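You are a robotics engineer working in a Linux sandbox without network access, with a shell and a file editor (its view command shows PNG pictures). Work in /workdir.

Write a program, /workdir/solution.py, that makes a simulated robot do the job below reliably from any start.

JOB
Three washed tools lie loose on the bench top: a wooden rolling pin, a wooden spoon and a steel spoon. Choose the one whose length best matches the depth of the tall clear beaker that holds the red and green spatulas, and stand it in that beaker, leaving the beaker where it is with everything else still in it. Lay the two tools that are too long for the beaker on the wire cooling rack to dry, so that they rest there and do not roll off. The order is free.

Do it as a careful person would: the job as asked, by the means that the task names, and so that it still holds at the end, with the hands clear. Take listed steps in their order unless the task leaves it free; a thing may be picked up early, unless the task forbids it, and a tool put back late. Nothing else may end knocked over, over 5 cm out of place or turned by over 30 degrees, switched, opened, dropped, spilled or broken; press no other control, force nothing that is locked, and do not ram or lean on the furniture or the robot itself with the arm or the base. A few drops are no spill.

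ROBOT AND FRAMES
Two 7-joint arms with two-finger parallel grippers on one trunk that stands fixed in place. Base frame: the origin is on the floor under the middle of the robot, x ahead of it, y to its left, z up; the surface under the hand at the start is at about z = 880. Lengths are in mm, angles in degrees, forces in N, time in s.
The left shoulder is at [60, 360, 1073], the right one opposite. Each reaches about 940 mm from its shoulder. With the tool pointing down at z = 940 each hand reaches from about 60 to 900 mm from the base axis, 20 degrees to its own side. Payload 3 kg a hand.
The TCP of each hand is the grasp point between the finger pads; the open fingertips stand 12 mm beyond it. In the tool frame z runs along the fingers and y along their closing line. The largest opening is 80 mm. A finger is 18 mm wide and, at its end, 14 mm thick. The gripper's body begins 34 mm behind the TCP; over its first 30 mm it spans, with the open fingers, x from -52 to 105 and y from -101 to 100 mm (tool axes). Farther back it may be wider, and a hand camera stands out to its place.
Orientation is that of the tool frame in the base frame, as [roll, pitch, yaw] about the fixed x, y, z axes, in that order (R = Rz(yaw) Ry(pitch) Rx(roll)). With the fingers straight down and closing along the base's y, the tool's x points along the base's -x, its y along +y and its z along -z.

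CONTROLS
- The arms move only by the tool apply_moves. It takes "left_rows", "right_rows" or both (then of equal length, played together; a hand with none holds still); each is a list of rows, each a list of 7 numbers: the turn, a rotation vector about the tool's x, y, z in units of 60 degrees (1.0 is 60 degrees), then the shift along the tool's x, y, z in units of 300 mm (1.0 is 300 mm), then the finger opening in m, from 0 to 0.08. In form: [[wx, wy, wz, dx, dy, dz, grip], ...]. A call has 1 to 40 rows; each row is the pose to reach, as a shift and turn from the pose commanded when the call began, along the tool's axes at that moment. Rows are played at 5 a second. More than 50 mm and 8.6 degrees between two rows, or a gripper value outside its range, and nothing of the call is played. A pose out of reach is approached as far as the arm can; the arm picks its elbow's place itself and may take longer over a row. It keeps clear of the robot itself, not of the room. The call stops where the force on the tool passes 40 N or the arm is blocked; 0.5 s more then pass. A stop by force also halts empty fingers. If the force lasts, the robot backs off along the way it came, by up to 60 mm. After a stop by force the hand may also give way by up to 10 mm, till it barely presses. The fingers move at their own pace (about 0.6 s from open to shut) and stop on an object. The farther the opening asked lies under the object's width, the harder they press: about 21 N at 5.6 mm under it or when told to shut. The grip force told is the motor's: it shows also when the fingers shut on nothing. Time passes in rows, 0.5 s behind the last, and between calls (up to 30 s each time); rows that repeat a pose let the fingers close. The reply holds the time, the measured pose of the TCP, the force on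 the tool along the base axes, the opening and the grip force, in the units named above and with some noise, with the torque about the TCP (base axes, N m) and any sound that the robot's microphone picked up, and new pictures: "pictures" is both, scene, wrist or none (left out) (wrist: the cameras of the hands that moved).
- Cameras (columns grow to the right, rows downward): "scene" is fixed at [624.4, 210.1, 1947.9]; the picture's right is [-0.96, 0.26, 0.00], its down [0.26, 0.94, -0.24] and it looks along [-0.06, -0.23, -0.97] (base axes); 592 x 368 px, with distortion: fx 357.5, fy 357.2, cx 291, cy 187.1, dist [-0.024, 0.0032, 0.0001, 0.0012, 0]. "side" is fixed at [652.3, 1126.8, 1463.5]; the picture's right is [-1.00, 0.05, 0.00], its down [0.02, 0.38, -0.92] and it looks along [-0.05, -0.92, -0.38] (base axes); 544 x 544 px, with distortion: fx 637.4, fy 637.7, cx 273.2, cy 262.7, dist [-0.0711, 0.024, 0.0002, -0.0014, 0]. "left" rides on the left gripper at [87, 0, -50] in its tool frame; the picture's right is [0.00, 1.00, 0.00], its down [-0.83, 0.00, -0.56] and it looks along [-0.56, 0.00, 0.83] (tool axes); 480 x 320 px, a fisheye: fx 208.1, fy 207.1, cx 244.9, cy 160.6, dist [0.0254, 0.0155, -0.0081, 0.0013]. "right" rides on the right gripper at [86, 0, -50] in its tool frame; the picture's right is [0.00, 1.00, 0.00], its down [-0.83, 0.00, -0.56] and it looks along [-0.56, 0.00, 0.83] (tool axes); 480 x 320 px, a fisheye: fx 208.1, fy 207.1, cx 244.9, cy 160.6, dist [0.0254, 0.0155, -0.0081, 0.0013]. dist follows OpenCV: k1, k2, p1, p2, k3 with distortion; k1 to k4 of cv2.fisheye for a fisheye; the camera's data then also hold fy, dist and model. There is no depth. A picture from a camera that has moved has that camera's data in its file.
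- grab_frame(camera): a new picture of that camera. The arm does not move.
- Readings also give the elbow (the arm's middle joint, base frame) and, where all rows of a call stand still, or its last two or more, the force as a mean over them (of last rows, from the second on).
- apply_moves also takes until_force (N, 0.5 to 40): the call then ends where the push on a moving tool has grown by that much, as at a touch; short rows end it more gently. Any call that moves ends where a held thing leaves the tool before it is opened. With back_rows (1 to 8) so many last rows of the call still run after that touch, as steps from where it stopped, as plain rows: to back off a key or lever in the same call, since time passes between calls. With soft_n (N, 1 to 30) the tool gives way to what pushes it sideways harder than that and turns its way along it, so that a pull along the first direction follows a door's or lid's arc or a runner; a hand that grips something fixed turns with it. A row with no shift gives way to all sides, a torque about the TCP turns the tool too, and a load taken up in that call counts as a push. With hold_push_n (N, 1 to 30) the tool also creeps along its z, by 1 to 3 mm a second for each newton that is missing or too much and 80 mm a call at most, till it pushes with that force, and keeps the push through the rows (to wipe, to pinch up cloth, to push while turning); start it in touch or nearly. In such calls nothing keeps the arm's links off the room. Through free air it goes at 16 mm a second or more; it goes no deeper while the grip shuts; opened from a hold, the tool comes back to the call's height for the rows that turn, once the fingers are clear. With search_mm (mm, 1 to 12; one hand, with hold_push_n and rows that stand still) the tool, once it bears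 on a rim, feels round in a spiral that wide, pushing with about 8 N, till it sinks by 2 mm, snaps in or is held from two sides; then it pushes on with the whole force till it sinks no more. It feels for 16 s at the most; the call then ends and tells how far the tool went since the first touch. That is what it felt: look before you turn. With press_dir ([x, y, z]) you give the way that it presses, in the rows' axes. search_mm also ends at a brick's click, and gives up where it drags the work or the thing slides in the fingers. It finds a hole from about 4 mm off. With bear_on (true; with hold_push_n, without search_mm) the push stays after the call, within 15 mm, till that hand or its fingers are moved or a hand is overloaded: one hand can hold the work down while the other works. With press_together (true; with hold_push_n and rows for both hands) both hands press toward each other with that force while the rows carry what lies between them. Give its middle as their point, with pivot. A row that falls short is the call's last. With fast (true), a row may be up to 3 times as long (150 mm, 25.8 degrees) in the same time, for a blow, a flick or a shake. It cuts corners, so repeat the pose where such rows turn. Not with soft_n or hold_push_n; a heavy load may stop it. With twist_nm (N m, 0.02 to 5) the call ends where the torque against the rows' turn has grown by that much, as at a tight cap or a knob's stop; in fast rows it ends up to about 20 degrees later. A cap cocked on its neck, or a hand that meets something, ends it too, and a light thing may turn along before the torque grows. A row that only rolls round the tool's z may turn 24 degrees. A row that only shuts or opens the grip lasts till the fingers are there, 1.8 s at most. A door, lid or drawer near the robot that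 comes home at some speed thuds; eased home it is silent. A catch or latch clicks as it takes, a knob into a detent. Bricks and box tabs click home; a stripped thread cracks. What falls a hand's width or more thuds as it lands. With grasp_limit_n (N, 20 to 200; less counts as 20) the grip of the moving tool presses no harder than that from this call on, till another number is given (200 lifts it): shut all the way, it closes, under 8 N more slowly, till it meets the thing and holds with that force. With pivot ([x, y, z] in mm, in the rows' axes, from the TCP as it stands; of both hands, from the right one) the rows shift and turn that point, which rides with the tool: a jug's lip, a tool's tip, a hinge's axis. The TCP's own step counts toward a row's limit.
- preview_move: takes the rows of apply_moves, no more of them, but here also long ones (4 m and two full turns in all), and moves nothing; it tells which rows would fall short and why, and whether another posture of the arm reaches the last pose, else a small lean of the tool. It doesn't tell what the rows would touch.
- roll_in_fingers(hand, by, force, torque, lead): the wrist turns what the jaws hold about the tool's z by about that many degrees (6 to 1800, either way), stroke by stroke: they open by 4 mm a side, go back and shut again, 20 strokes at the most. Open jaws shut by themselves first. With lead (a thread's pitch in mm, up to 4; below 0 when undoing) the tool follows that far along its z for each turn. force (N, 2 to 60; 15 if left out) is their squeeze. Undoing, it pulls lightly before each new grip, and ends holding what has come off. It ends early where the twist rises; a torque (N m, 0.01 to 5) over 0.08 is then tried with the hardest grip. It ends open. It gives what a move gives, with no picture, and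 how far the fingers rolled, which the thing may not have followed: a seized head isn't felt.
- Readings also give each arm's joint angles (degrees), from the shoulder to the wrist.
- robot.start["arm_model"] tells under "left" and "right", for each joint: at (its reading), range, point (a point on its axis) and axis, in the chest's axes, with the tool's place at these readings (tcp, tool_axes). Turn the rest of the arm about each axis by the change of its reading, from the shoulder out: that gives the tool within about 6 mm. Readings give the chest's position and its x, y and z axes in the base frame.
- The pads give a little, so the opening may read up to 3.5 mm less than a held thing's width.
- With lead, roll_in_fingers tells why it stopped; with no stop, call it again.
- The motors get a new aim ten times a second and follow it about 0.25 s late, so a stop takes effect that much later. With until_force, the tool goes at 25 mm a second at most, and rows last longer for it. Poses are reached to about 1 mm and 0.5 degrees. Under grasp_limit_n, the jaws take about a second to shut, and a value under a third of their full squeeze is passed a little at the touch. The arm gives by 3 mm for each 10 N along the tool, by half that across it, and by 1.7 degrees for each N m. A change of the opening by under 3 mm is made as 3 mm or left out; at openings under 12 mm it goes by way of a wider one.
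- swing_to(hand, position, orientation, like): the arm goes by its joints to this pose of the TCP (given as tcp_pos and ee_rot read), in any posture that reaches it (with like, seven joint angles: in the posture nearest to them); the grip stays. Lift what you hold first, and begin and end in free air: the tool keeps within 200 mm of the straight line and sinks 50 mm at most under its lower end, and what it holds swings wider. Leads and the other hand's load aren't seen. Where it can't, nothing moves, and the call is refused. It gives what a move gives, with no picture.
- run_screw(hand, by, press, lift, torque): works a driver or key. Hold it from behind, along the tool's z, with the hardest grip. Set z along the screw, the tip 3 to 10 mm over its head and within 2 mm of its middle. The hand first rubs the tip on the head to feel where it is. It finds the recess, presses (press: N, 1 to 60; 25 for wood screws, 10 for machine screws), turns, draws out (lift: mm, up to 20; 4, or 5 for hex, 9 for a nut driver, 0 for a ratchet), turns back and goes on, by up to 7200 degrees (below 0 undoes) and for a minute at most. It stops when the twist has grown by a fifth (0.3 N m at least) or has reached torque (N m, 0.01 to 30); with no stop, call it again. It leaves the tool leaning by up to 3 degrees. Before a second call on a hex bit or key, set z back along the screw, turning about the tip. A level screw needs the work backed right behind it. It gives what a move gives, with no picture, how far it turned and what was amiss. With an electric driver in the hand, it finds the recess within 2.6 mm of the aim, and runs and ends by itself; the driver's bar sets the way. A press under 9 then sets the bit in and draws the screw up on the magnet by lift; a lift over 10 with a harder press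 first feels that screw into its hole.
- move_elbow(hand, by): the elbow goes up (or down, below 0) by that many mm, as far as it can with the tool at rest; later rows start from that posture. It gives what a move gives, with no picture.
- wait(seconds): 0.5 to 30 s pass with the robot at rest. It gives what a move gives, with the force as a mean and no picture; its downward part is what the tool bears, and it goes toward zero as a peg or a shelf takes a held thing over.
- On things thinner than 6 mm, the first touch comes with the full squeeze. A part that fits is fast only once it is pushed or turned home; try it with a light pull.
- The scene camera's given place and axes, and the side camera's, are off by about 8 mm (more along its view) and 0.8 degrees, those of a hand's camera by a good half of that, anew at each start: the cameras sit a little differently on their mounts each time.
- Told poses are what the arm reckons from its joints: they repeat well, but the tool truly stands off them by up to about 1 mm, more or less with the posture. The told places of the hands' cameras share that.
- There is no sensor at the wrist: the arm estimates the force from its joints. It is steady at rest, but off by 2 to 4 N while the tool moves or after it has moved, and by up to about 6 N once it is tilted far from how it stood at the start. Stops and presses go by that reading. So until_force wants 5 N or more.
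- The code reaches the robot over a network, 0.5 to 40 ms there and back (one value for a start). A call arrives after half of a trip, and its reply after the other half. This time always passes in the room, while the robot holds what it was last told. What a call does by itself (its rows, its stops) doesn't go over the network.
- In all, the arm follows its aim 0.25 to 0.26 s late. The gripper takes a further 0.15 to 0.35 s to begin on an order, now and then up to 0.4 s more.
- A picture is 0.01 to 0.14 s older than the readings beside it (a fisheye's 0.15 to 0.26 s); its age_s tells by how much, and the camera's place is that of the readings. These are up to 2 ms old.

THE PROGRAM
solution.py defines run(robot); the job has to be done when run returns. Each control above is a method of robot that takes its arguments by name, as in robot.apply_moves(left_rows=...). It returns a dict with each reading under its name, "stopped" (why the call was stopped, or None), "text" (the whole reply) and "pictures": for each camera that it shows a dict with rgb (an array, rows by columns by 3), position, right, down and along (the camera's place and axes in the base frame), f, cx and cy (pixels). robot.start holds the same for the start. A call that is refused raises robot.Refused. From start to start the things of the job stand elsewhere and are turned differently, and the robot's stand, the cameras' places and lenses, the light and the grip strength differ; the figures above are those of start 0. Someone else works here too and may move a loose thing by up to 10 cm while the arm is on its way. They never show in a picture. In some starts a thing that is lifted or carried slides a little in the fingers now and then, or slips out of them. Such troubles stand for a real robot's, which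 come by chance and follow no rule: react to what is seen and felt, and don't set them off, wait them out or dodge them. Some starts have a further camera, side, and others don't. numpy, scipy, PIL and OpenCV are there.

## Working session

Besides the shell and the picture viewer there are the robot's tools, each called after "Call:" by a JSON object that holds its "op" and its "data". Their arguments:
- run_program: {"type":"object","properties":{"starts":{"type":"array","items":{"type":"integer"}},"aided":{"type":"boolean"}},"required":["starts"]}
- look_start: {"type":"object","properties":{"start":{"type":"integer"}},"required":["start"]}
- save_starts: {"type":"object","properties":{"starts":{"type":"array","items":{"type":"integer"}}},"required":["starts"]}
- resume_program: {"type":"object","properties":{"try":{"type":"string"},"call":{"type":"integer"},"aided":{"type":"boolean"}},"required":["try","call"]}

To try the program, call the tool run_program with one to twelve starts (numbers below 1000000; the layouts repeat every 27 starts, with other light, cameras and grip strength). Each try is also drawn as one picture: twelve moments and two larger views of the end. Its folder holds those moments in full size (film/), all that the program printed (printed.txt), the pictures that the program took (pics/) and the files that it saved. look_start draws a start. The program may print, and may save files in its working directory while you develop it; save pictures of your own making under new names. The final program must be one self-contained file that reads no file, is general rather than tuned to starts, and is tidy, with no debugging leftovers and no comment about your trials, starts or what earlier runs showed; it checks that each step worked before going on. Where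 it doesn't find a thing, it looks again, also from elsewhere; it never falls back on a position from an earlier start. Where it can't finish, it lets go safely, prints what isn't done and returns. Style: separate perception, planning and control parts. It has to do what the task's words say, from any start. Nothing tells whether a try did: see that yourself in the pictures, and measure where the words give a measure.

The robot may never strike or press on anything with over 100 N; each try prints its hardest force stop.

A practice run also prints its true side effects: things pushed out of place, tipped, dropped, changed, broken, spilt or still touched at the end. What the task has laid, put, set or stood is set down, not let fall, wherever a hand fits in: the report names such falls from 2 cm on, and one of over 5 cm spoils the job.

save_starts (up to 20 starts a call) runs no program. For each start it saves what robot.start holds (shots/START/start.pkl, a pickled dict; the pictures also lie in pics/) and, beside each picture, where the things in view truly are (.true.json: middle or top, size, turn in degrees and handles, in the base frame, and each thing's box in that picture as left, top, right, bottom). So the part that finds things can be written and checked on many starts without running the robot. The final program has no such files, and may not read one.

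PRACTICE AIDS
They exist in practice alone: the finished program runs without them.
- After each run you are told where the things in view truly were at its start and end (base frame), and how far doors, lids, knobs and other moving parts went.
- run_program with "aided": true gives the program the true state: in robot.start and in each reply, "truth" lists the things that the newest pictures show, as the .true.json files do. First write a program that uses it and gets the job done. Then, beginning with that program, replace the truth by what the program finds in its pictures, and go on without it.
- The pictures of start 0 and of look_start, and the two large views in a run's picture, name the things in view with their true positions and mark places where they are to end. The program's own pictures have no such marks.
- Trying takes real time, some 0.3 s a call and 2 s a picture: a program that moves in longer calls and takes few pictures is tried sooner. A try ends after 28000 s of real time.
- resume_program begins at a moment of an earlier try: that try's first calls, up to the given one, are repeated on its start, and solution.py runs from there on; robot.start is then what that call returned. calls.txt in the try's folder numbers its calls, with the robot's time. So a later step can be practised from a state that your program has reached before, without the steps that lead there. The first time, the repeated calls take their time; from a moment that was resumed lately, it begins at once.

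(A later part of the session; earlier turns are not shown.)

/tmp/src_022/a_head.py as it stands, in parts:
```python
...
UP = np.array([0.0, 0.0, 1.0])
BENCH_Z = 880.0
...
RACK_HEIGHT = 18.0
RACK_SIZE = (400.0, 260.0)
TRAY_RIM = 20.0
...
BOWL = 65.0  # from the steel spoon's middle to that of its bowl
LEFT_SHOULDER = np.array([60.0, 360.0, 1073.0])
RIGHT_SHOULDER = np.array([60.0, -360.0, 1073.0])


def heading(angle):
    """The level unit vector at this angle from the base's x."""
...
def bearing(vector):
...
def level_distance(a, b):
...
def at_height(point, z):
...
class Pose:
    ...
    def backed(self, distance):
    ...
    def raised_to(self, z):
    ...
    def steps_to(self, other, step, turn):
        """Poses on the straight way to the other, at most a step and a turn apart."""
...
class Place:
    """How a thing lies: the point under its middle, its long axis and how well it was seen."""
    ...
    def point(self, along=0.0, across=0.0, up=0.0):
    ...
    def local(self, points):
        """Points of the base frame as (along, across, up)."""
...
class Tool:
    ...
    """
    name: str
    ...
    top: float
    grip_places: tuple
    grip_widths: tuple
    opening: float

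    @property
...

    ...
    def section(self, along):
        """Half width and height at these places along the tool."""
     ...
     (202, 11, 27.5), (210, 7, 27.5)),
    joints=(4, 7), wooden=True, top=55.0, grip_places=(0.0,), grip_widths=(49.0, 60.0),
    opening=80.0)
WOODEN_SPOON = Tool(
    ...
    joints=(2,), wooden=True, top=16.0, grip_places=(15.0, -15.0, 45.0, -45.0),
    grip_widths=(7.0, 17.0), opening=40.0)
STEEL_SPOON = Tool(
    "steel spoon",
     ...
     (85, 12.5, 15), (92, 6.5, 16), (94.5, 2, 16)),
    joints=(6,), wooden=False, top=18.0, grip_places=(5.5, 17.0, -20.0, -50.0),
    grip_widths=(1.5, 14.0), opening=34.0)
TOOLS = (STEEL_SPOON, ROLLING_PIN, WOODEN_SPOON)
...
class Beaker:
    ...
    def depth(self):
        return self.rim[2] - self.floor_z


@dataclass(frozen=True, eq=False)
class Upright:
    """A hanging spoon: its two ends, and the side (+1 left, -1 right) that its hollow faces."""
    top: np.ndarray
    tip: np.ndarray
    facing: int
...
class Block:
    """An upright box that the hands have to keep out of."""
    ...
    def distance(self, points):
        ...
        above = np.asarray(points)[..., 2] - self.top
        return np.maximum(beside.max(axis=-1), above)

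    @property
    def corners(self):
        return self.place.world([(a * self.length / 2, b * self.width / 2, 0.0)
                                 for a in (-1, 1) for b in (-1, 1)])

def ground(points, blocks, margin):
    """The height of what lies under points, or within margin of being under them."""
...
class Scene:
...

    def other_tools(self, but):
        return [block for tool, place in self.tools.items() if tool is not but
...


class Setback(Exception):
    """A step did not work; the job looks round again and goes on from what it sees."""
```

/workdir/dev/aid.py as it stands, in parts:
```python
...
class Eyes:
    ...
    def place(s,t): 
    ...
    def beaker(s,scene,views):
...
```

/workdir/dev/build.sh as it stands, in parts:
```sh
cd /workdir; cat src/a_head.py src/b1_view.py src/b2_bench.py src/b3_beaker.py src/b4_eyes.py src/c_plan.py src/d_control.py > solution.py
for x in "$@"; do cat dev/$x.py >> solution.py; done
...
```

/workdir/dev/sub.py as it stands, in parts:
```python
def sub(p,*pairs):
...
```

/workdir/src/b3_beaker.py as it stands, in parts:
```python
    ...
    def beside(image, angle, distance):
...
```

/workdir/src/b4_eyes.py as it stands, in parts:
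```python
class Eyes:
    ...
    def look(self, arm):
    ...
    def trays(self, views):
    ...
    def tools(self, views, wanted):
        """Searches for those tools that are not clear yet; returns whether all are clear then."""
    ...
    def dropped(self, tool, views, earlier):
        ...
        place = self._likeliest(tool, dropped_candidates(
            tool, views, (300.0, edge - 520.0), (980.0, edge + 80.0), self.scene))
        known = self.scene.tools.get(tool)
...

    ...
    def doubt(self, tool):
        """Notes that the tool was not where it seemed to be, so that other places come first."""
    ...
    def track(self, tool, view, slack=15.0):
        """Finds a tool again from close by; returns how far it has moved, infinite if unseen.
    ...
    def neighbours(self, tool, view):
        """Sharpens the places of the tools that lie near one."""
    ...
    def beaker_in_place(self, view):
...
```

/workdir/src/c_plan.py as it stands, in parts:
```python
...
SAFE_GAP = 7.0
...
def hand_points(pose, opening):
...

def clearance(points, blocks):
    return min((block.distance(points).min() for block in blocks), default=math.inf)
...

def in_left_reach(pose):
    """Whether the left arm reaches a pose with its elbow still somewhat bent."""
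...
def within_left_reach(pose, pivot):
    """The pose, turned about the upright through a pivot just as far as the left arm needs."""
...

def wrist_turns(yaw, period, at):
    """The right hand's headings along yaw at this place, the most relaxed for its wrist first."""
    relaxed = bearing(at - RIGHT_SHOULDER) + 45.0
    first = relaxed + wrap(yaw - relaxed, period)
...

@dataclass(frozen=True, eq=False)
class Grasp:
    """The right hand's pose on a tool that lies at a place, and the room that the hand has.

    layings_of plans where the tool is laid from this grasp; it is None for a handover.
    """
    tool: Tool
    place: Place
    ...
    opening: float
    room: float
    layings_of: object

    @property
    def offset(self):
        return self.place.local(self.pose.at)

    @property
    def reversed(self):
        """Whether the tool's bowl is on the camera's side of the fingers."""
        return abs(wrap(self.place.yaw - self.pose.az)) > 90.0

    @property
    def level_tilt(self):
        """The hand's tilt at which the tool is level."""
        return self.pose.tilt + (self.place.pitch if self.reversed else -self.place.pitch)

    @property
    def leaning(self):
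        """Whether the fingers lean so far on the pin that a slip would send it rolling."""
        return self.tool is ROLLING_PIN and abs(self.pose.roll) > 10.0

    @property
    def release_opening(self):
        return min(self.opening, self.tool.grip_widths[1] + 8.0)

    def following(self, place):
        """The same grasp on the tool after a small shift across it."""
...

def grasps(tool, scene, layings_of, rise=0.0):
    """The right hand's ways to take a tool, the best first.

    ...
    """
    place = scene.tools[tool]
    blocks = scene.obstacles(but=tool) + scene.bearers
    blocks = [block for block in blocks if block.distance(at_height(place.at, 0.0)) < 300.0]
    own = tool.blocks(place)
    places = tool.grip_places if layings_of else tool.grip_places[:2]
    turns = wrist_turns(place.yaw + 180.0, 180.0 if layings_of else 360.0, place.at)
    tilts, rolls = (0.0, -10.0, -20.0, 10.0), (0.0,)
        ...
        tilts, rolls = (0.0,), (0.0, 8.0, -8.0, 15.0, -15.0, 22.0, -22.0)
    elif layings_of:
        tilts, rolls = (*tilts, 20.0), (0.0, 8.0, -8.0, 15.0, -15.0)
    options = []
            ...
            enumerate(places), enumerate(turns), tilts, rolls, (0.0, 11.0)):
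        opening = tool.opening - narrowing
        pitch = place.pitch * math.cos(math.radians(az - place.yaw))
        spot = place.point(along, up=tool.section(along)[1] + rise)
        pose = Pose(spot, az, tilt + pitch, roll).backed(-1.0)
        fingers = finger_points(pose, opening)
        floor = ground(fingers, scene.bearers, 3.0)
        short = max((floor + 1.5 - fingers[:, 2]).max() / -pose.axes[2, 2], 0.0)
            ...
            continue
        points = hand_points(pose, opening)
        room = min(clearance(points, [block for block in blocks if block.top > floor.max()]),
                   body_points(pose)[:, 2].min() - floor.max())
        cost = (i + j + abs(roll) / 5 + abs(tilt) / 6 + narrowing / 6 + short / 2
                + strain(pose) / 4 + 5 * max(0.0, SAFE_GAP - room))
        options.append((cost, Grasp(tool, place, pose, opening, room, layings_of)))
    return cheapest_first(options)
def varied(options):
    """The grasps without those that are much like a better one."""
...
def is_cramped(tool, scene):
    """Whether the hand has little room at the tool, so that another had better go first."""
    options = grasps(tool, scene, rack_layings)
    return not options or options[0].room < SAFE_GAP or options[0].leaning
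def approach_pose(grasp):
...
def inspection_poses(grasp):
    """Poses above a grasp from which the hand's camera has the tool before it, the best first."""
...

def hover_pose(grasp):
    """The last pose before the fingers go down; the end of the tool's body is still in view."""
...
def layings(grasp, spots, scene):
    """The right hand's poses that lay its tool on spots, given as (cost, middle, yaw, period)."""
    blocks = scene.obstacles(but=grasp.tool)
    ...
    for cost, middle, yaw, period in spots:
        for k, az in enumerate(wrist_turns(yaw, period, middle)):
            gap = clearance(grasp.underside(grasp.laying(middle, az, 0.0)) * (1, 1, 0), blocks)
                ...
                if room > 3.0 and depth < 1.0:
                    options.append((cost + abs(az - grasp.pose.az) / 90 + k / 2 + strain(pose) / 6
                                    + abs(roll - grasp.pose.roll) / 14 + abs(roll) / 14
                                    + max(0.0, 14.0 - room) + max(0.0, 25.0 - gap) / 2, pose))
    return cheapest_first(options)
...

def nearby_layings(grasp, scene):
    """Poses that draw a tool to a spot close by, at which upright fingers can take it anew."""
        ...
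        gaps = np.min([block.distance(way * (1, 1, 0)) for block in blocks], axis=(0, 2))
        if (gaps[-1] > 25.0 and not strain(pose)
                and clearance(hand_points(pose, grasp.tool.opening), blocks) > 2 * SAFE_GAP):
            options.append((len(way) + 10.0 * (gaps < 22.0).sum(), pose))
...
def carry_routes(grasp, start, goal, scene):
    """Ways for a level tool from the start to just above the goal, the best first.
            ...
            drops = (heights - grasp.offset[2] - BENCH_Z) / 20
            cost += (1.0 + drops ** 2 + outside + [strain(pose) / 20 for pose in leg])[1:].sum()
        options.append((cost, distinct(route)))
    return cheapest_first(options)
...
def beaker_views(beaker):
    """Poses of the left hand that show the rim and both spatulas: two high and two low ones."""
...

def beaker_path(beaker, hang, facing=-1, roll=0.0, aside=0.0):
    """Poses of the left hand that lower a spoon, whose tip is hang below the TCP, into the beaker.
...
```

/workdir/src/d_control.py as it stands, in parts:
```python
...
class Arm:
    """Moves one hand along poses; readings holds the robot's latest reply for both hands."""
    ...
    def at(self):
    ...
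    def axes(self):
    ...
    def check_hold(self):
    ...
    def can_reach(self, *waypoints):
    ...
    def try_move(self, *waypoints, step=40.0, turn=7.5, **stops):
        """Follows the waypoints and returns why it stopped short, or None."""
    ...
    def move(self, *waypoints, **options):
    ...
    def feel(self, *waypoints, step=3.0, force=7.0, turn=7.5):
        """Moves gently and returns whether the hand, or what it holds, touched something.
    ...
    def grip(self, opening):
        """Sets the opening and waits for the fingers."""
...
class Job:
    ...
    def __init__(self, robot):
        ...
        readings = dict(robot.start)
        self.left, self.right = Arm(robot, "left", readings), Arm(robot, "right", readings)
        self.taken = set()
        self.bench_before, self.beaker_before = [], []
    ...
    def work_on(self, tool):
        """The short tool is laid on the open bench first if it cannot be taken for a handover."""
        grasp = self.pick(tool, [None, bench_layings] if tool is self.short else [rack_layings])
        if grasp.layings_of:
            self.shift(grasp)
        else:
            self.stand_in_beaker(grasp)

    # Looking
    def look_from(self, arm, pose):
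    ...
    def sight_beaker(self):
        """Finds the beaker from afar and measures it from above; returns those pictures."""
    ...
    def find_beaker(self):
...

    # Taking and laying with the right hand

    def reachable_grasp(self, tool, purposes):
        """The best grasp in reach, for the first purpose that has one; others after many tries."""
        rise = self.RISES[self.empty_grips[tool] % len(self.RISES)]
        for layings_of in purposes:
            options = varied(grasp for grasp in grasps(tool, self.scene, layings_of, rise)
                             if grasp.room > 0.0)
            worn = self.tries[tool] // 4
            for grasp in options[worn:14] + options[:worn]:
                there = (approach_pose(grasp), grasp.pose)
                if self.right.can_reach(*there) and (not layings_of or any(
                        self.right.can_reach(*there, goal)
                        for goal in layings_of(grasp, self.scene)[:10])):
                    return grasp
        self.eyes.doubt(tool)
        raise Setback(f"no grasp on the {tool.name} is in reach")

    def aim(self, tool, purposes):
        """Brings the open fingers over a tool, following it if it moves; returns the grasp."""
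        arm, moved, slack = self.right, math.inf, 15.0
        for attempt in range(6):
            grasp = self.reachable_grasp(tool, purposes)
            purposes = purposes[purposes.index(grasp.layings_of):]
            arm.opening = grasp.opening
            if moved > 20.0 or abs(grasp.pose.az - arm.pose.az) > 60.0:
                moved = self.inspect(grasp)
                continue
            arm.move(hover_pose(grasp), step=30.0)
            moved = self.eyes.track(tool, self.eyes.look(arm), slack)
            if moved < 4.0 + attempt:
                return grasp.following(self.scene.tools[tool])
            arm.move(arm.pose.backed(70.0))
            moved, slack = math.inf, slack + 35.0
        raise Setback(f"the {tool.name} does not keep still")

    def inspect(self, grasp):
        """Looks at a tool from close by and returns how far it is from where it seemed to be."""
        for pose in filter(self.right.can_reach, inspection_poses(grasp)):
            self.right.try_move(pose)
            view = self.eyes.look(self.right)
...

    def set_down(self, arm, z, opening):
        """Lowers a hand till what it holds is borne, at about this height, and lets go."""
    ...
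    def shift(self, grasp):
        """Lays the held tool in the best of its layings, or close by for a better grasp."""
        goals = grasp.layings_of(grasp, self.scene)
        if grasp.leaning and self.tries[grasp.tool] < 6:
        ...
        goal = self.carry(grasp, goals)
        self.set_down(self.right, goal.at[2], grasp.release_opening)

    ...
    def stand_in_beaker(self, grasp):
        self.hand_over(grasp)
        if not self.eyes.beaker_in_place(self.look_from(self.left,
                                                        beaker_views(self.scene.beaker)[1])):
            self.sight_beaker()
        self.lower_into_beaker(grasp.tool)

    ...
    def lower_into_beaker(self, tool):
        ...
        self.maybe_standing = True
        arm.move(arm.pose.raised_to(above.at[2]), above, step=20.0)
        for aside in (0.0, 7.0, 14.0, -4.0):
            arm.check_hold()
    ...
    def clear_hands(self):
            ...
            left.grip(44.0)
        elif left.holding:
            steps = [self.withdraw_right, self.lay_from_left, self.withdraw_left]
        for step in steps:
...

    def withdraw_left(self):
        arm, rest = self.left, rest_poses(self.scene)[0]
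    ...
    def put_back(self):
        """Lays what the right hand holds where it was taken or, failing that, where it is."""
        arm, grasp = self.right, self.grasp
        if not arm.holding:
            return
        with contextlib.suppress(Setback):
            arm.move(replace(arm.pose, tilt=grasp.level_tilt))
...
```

View /tmp/m.png

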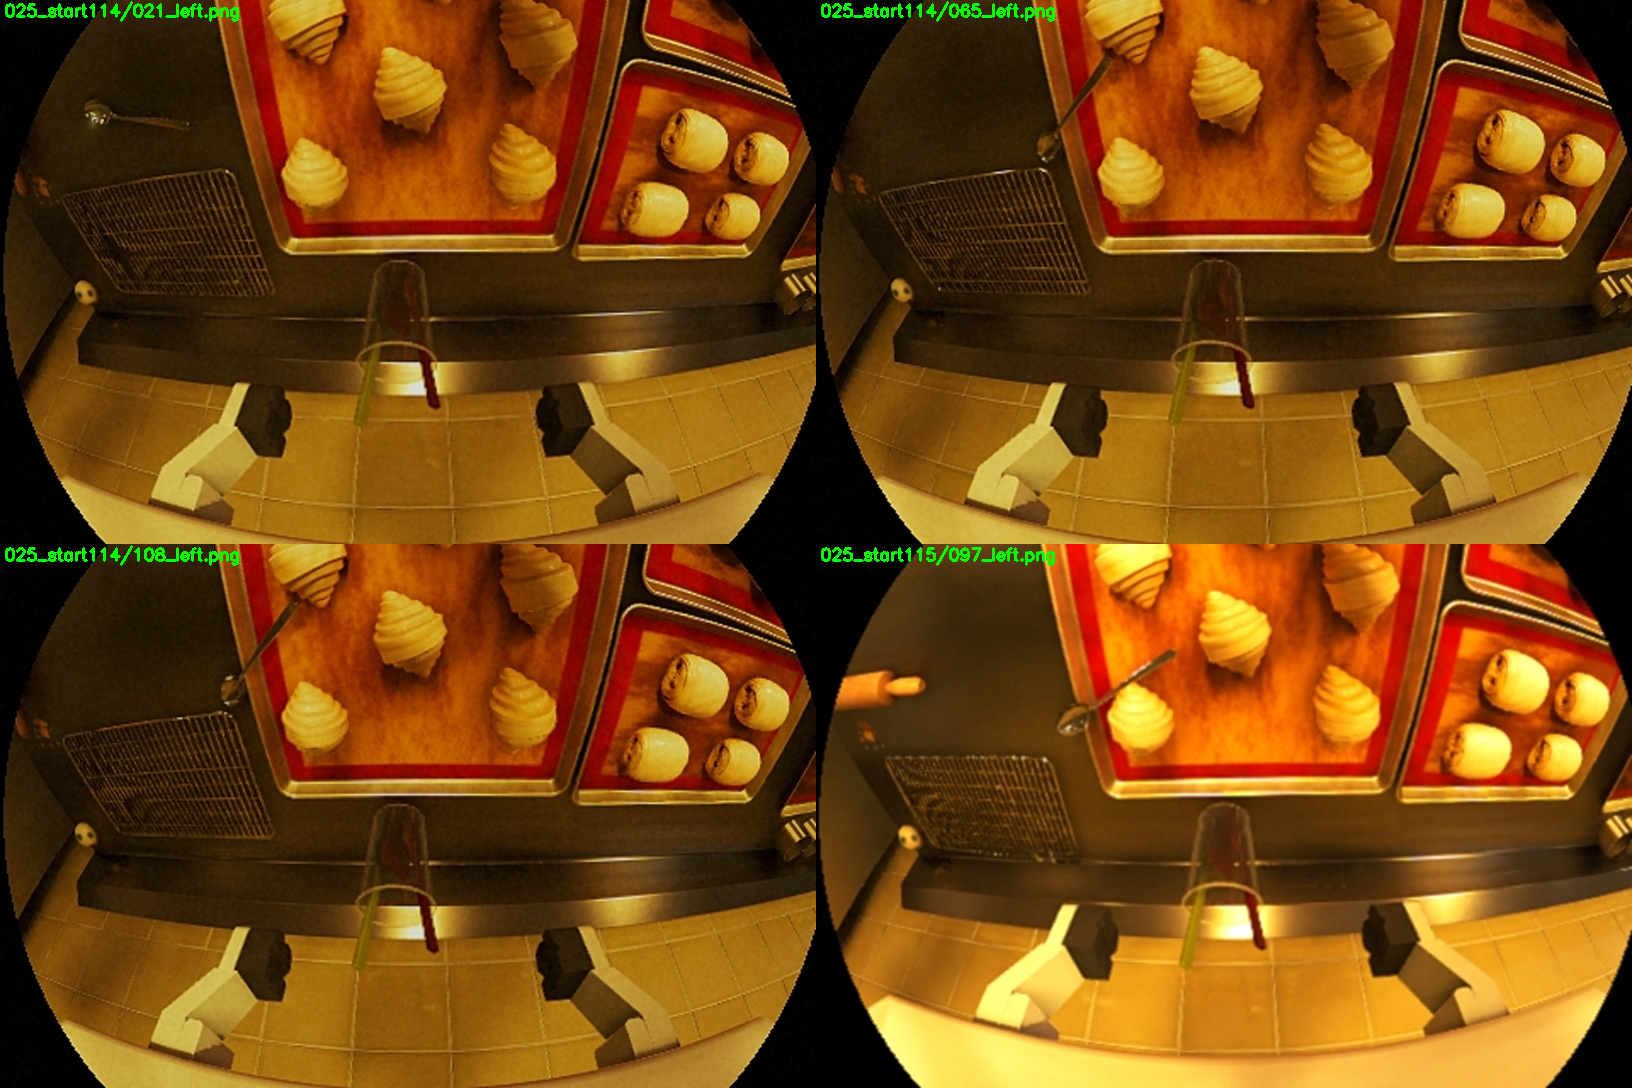

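```bash
cd /workdir; rm -rf /tmp/src_025; cp -r src /tmp/src_025; python3 - <<'E'
import sys; sys.path.insert(0,'dev')
from sub import sub
sub('src/a_head.py',
('''LEFT_SHOULDER = np.array([60.0, 360.0, 1073.0])
RIGHT_SHOULDER = np.array([60.0, -360.0, 1073.0])
''','''LEFT_SHOULDER = np.array([60.0, 360.0, 1073.0])
RIGHT_SHOULDER = np.array([60.0, -360.0, 1073.0])
SHOULDERS = {"left": LEFT_SHOULDER, "right": RIGHT_SHOULDER}
'''),
('''    grip_places: tuple
    grip_widths: tuple
    opening: float
''','''    grip_places: tuple
'''),
('''grip_places=(0.0,), grip_widths=(49.0, 60.0),
    opening=80.0)''','''grip_places=(0.0,))'''),
('''-45.0),
    grip_widths=(7.0, 17.0), opening=40.0)''','''-45.0))'''),
('''-20.0, -50.0),
    grip_widths=(1.5, 14.0), opening=34.0)''','''-20.0, -50.0, 60.0))'''),
('''        return np.maximum(beside.max(axis=-1), above)

    @property
    def corners(self):
''','''        return np.maximum(beside.max(axis=-1), above)

    @property
    def corners(self):
        """Near right, near left, far right and far left, looking along the box."""
'''),
(('''    @property
    def bearers(self):''','''    def other_tools'''),'''    @property
    def rims(self):
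        """The trays' raised edge toward the open bench, and that toward the beaker."""
        if not self.trays:
            return []
        tray, yaw = self.trays[0], self.trays[0].place.yaw
        right = Place(tray.place.point(across=(TRAY_RIM - tray.width) / 2), yaw)
        far = Place(tray.place.point(along=(tray.length - TRAY_RIM) / 2), yaw)
        return [replace(tray, place=right, width=TRAY_RIM),
                replace(tray, place=far, length=TRAY_RIM)]

    @property
    def bearers(self):
        """The raised things that a tool may lie on, the rack first."""
        return [Block(self.rack, *RACK_SIZE, BENCH_Z + RACK_HEIGHT)] + self.rims

    def obstacles(self, but):
        """All things but the rack and one tool."""
        return self.rims + self.trays[1:] + [self.beaker.block] + self.other_tools(but)

'''),
('''        return self.rim[2] - self.floor_z
''','''        return self.rim[2] - self.floor_z

    @property
    def block(self):
        """A box round it and the spatulas."""
        top = max(tip[2] for tip in self.handle_tips)
        return Block(Place(self.rim, self.az), 120.0, 150.0, top)
'''))

sub('src/c_plan.py',
(('def clearance(points','def in_left_reach'),'''def column_points(pose, opening):
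    """Points of the hand and of the space behind it, which its approach and its wrist take up."""
    points = hand_points(pose, opening)
    return np.concatenate([points - back * pose.axes[:, 2] for back in (0.0, 120.0, 240.0)])


def clearance(points, blocks):
    return min((block.distance(points).min() for block in blocks), default=math.inf)


def strain(pose, side):
    """How far a wrist is outside the ring round its shoulder in which it moves freely."""
    reach = level_distance(pose.backed(240.0).at, SHOULDERS[side])
    return max(335.0 - reach, reach - 770.0, 0.0)


'''),
('''def wrist_turns(yaw, period, at):
    """The right hand's headings along yaw at this place, the most relaxed for its wrist first."""
    relaxed = bearing(at - RIGHT_SHOULDER) + 45.0''','''def wrist_turns(yaw, period, at, side):
    """A hand's headings along yaw at this place, the most relaxed for its wrist first."""
    relaxed = bearing(at - SHOULDERS[side]) + 45.0'''),
('''    """The right hand's pose on a tool that lies at a place, and the room that the hand has.

    layings_of plans where the tool is laid from this grasp; it is None for a handover.
    """
    tool: Tool''','''    """A hand's pose on a tool that lies at a place, and the room that the hand has."""
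    purpose: Purpose
    tool: Tool'''),
('''@dataclass(frozen=True, eq=False)
class Grasp:''','''@dataclass(frozen=True)
class Purpose:
    """Which hand takes a tool, and what plans where it is laid; that is None for a handover."""
    side: str
    layings_of: object


@dataclass(frozen=True, eq=False)
class Grasp:'''),
('''    room: float
    layings_of: object

    @property
    def offset(self):
        return self.place.local(self.pose.at)
''','''    room: float

    @property
    def side(self):
        return self.purpose.side

    @property
    def offset(self):
        return self.place.local(self.pose.at)

    @property
    def width(self):
        """The tool's width between the fingers."""
        return 2 * float(self.tool.section(self.offset[0])[0])
'''),
('min(self.opening, self.tool.grip_widths[1] + 8.0)','min(self.opening, self.width + 15.0)'),
('''def grasps(tool, scene, layings_of, rise=0.0):
    """The right hand's ways to take a tool, the best first.''','''def grasps(tool, scene, purpose, rise=0.0):
    """The ways to take a tool for a purpose, the best first.'''),
('''    place = scene.tools[tool]
    blocks = scene.obstacles(but=tool) + scene.bearers
''','''    place, bearers, handover = scene.tools[tool], scene.bearers, purpose.layings_of is None
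    blocks = scene.obstacles(but=tool) + bearers
'''),
('''    places = tool.grip_places if layings_of else tool.grip_places[:2]
    turns = wrist_turns(place.yaw + 180.0, 180.0 if layings_of else 360.0, place.at)''',
'''    places = tool.grip_places[:2] if handover else tool.grip_places
    turns = wrist_turns(place.yaw + 180.0, 360.0 if handover else 180.0, place.at, purpose.side)'''),
('    elif layings_of:\n','    elif not handover:\n'),
('''        opening = tool.opening - narrowing
''','''        half, height = tool.section(along)
        opening = min(2 * float(half) + 29.0, 80.0) - narrowing
'''),
('up=tool.section(along)[1] + rise)','up=height + rise)'),
('ground(fingers, scene.bearers, 3.0)','ground(fingers, bearers, 3.0)'),
('''        points = hand_points(pose, opening)
        room = min(''','''        points = column_points(pose, opening)
        room = min('''),
('''strain(pose) / 4 + 5 * max(0.0, SAFE_GAP - room))
        options.append((cost, Grasp(tool, place, pose, opening, room, layings_of)))''',
'''strain(pose, purpose.side) / 4 + 5 * max(0.0, SAFE_GAP - room))
        options.append((cost, Grasp(purpose, tool, place, pose, opening, room)))'''),
('options = grasps(tool, scene, rack_layings)','options = grasps(tool, scene, TO_RACK)'),
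('''def hover_pose(grasp):''','''def way_past_beaker(start, goal, scene):
    """A way for an empty hand that keeps clear of the beaker; empty if there is none."""
    for way in ([goal], [goal.moved((-160.0, -40.0, 70.0)), goal]):
        poses = [pose for a, b in zip([start] + way, way) for pose in a.steps_to(b, 30.0, 15.0)]
        points = np.array([column_points(pose, 60.0) for pose in poses])
        if clearance(points, [scene.beaker.block]) > 0.0:
            return way
    return []


def hover_pose(grasp):'''),
('''"""The right hand's poses that lay its tool on spots''','''"""The hand's poses that lay its tool on spots'''),
('wrist_turns(yaw, period, middle))','wrist_turns(yaw, period, middle, grasp.side))'),
('''                    options.append((cost + abs(az - grasp.pose.az) / 90 + k / 2 + strain(pose) / 6
                                    + abs(roll - grasp.pose.roll) / 14 + abs(roll) / 14
''','''                    turns = abs(az - grasp.pose.az) / 90 + abs(roll - grasp.pose.roll) / 14
                    options.append((cost + turns + k / 2 + abs(roll) / 14
                                    + strain(pose, grasp.side) / 6
'''),
('not strain(pose)\n','not strain(pose, grasp.side)\n'),
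('hand_points(pose, grasp.tool.opening)','hand_points(pose, 80.0)'),
('''            cost += (1.0 + drops ** 2 + outside + [strain(pose) / 20 for pose in leg])[1:].sum()
''','''            strains = [strain(pose, grasp.side) / 20 for pose in leg]
            cost += (1.0 + drops ** 2 + outside + strains)[1:].sum()
'''),
('''def nearby_layings(grasp, scene):''','''TO_RACK, FOR_HANDOVER = Purpose("right", rack_layings), Purpose("right", None)


def purposes_for(tool, fits_beaker, scene):
    """A spoon that cannot be taken for a handover is first moved, by the nearer hand if it can."""
    if not fits_beaker:
        return [TO_RACK]
    distances = {side: level_distance(scene.tools[tool].at, at) for side, at in SHOULDERS.items()}
    sides = ("left", "right") if distances["right"] > max(distances["left"], 760.0) else (
        "right", "left")
    return [FOR_HANDOVER] + [Purpose(side, bench_layings) for side in sides]


def nearby_layings(grasp, scene):'''),
('''def beaker_path(beaker''','''def way_round_trays(start, goal, scene):
    """Poses of the left hand that take a hanging spoon to the beaker without crossing the food."""
    def in_reach(at):
        spots = (at + back * heading(bearing(LEFT_SHOULDER - at)) for back in range(0, 400, 10))
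        poses = [within_left_reach(replace(start, at=spot), spot) for spot in spots]
        return next(filter(in_left_reach, poses), poses[-1])

    if not scene.trays:
        return [start.raised_to(goal.at[2]), goal]
    corner = scene.trays[0].corners[2]
    return [in_reach(at_height(corner + (-60.0, -170.0, 0.0), start.at[2])),
            in_reach(at_height(corner + (30.0, -15.0, 0.0), goal.at[2])), goal]


def beaker_path(beaker'''))

sub('src/d_control.py',
('''        self.left, self.right = Arm(robot, "left", readings), Arm(robot, "right", readings)
''','''        self.arms = {side: Arm(robot, side, readings) for side in SHOULDERS}
        self.left, self.right = self.arms["left"], self.arms["right"]
'''),
('''        """The short tool is laid on the open bench first if it cannot be taken for a handover."""
        grasp = self.pick(tool, [None, bench_layings] if tool is self.short else [rack_layings])
        if grasp.layings_of:
            self.shift(grasp)
        else:
            self.stand_in_beaker(grasp)
''','''        grasp = self.pick(tool, purposes_for(tool, tool is self.short, self.scene))
        if grasp.purpose == FOR_HANDOVER:
            self.stand_in_beaker(grasp)
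        else:
            self.shift(grasp)
'''),
(('    # Taking and laying with the right hand','    def set_down'),'''    # Taking and laying

    def reachable_grasp(self, tool, purposes):
        """The best grasp in reach, for the first purpose that has one; others after many tries."""
        rise = self.RISES[self.empty_grips[tool] % len(self.RISES)]
        for purpose in purposes:
            arm, layings_of = self.arms[purpose.side], purpose.layings_of
            options = varied(grasp for grasp in grasps(tool, self.scene, purpose, rise)
                             if grasp.room > 0.0)
            if options:
                self.make_room_for(arm)
            worn = self.tries[tool] // 4
            for grasp in options[worn:14] + options[:worn]:
                there = (approach_pose(grasp), grasp.pose)
                if arm.can_reach(*there) and (not layings_of or any(
                        arm.can_reach(*there, goal)
                        for goal in layings_of(grasp, self.scene)[:10])):
                    return grasp
        self.eyes.doubt(tool)
        raise Setback(f"no grasp on the {tool.name} is in reach")

    def aim(self, tool, purposes):
        """Brings the open fingers over a tool, following it if it moves; returns the grasp."""
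        moved, slack = math.inf, 15.0
        for attempt in range(6):
            grasp = self.reachable_grasp(tool, purposes)
            purposes = purposes[purposes.index(grasp.purpose):]
            arm = self.arms[grasp.side]
            arm.opening = grasp.opening
            if (moved > 20.0 or abs(grasp.pose.az - arm.pose.az) > 60.0
                    or level_distance(arm.at, grasp.pose.at) > 200.0):
                moved = self.inspect(arm, grasp)
                continue
            arm.move(hover_pose(grasp), step=30.0)
            moved = self.eyes.track(tool, self.eyes.look(arm), slack)
            if moved < 4.0 + attempt:
                return grasp.following(self.scene.tools[tool])
            arm.move(arm.pose.backed(70.0))
            moved, slack = math.inf, slack + 35.0
        raise Setback(f"the {tool.name} does not keep still")

    def inspect(self, arm, grasp):
        """Looks at a tool from close by and returns how far it is from where it seemed to be."""
        for pose in inspection_poses(grasp):
            way = way_past_beaker(arm.pose, pose, self.scene)
            if not (way and arm.can_reach(*way)):
                continue
            arm.try_move(*way)
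            view = self.eyes.look(arm)
            moved = self.eyes.track(grasp.tool, view)
            if moved < math.inf:
                self.eyes.neighbours(grasp.tool, view)
                return moved
        self.eyes.doubt(grasp.tool)
        raise Setback(f"the {grasp.tool.name} is not where it seemed to be")

    def pick(self, tool, purposes):
        self.tries[tool] += 1
        grasp = self.aim(tool, purposes)
        arm = self.arms[grasp.side]
        arm.move(grasp.pose.backed(tool.top + 16.0), step=20.0)
        if arm.feel(grasp.pose.backed(6.0), step=5.0, force=10.0):
            self.empty_grips[tool] += 1
            raise Setback(f"the fingers met something over the {tool.name}")
        arm.feel(grasp.pose, step=1.5)
        arm.grip(0.0)
        if not (arm.holding and abs(arm.width - grasp.width) < 6.5):
            self.empty_grips[tool] += 1
            arm.grip(grasp.opening)
            raise Setback(f"the fingers did not shut on the {tool.name}")
        self.taken.add(tool)
        self.patience = self.PATIENCE
        self.grasp = replace(grasp, pose=arm.pose)
        return self.grasp

    def carry(self, grasp, goals):
        """Takes the held tool to just above the first goal that is in reach, and returns that."""
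        arm = self.arms[grasp.side]
        for goal in goals[:25]:
            if not arm.can_reach(goal):
                continue
            for route in carry_routes(grasp, arm.pose, goal, self.scene)[:6]:
                if arm.can_reach(*route, goal):
                    self.follow(grasp, route)
                    return goal
        raise Setback(f"no place for the {grasp.tool.name} is in reach")

    def follow(self, grasp, route):
        """Carries the tool along a route; if it sinks in the fingers or drags, it is set down."""
        arm = self.arms[grasp.side]
        width = arm.width
        for pose in route:
            rising = pose.at[2] > arm.at[2] + 1.0 and level_distance(pose.at, arm.at) < 3.0
            dragging = arm.feel(pose, step=12.0, turn=5.0, force=25.0 if rising else 12.0)
            arm.check_hold()
            if dragging or (grasp.tool.wooden and arm.width < width - 1.5):
                arm.feel(arm.pose.moved(-40.0 * UP), step=2.0)
                arm.grip(grasp.release_opening)
                raise Setback(f"the {grasp.tool.name} no longer sat well in the fingers")

'''),
('goals = grasp.layings_of(grasp, self.scene)','goals = grasp.purpose.layings_of(grasp, self.scene)'),
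('self.set_down(self.right, goal.at[2]','self.set_down(self.arms[grasp.side], goal.at[2]'),
('''        self.hand_over(grasp)
        if not self.eyes.beaker_in_place(self.look_from(self.left,
                                                        beaker_views(self.scene.beaker)[1])):
            self.sight_beaker()
''','''        view = self.look_from(self.left, beaker_views(self.scene.beaker)[1])
        if not self.eyes.beaker_in_place(view):
            self.find_beaker()
        self.withdraw_left()
        self.hand_over(grasp)
'''),
('''        arm.move(arm.pose.raised_to(above.at[2]), above, step=20.0)
''','''        arm.move(*way_round_trays(arm.pose, above, self.scene), step=20.0, turn=5.0)
'''),
('''        elif left.holding:
''','''        elif left.holding and self.grasp.side == "left":
            steps = [self.put_back, self.withdraw_left]
        elif left.holding:
'''),
('''    def withdraw_left(self):''','''    def make_room_for(self, arm):
        if arm is self.left:
            self.withdraw_right()
        else:
            self.withdraw_left()

    def withdraw_left(self):'''),
('''        """Lays what the right hand holds where it was taken or, failing that, where it is."""
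        arm, grasp = self.right, self.grasp
        if not arm.holding:
            return
''','''        """Lays the tool that was picked up where it was taken or, failing that, where it is."""
        grasp = self.grasp
        if not (grasp and self.arms[grasp.side].holding):
            return
        arm = self.arms[grasp.side]
'''))
sub('src/b4_eyes.py',('(980.0, edge + 80.0)','(1000.0, edge + 160.0)'))
E
sh dev/build.sh log; awk 'length>100' src/*.py; grep -n "layings_of\|strain(" src/*.py | cut -c1-150
```

```text
src/c_plan.py:77:def strain(pose, side):
src/c_plan.py:112:    layings_of: object
src/c_plan.py:187:    place, bearers, handover = scene.tools[tool], scene.bearers, purpose.layings_of is None
src/c_plan.py:218:                + strain(pose, purpose.side) / 4 + 5 * max(0.0, SAFE_GAP - room))
src/c_plan.py:283:                                    + strain(pose, grasp.side) / 6
src/c_plan.py:338:        if (gaps[-1] > 25.0 and not strain(pose, grasp.side)
src/c_plan.py:389:            strains = [strain(pose, grasp.side) / 20 for pose in leg]
src/d_control.py:275:            arm, layings_of = self.arms[purpose.side], purpose.layings_of
src/d_control.py:283:                if arm.can_reach(*there) and (not layings_of or any(
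src/d_control.py:285:                        for goal in layings_of(grasp, self.scene)[:10])):
src/d_control.py:379:        goals = grasp.purpose.layings_of(grasp, self.scene)
```

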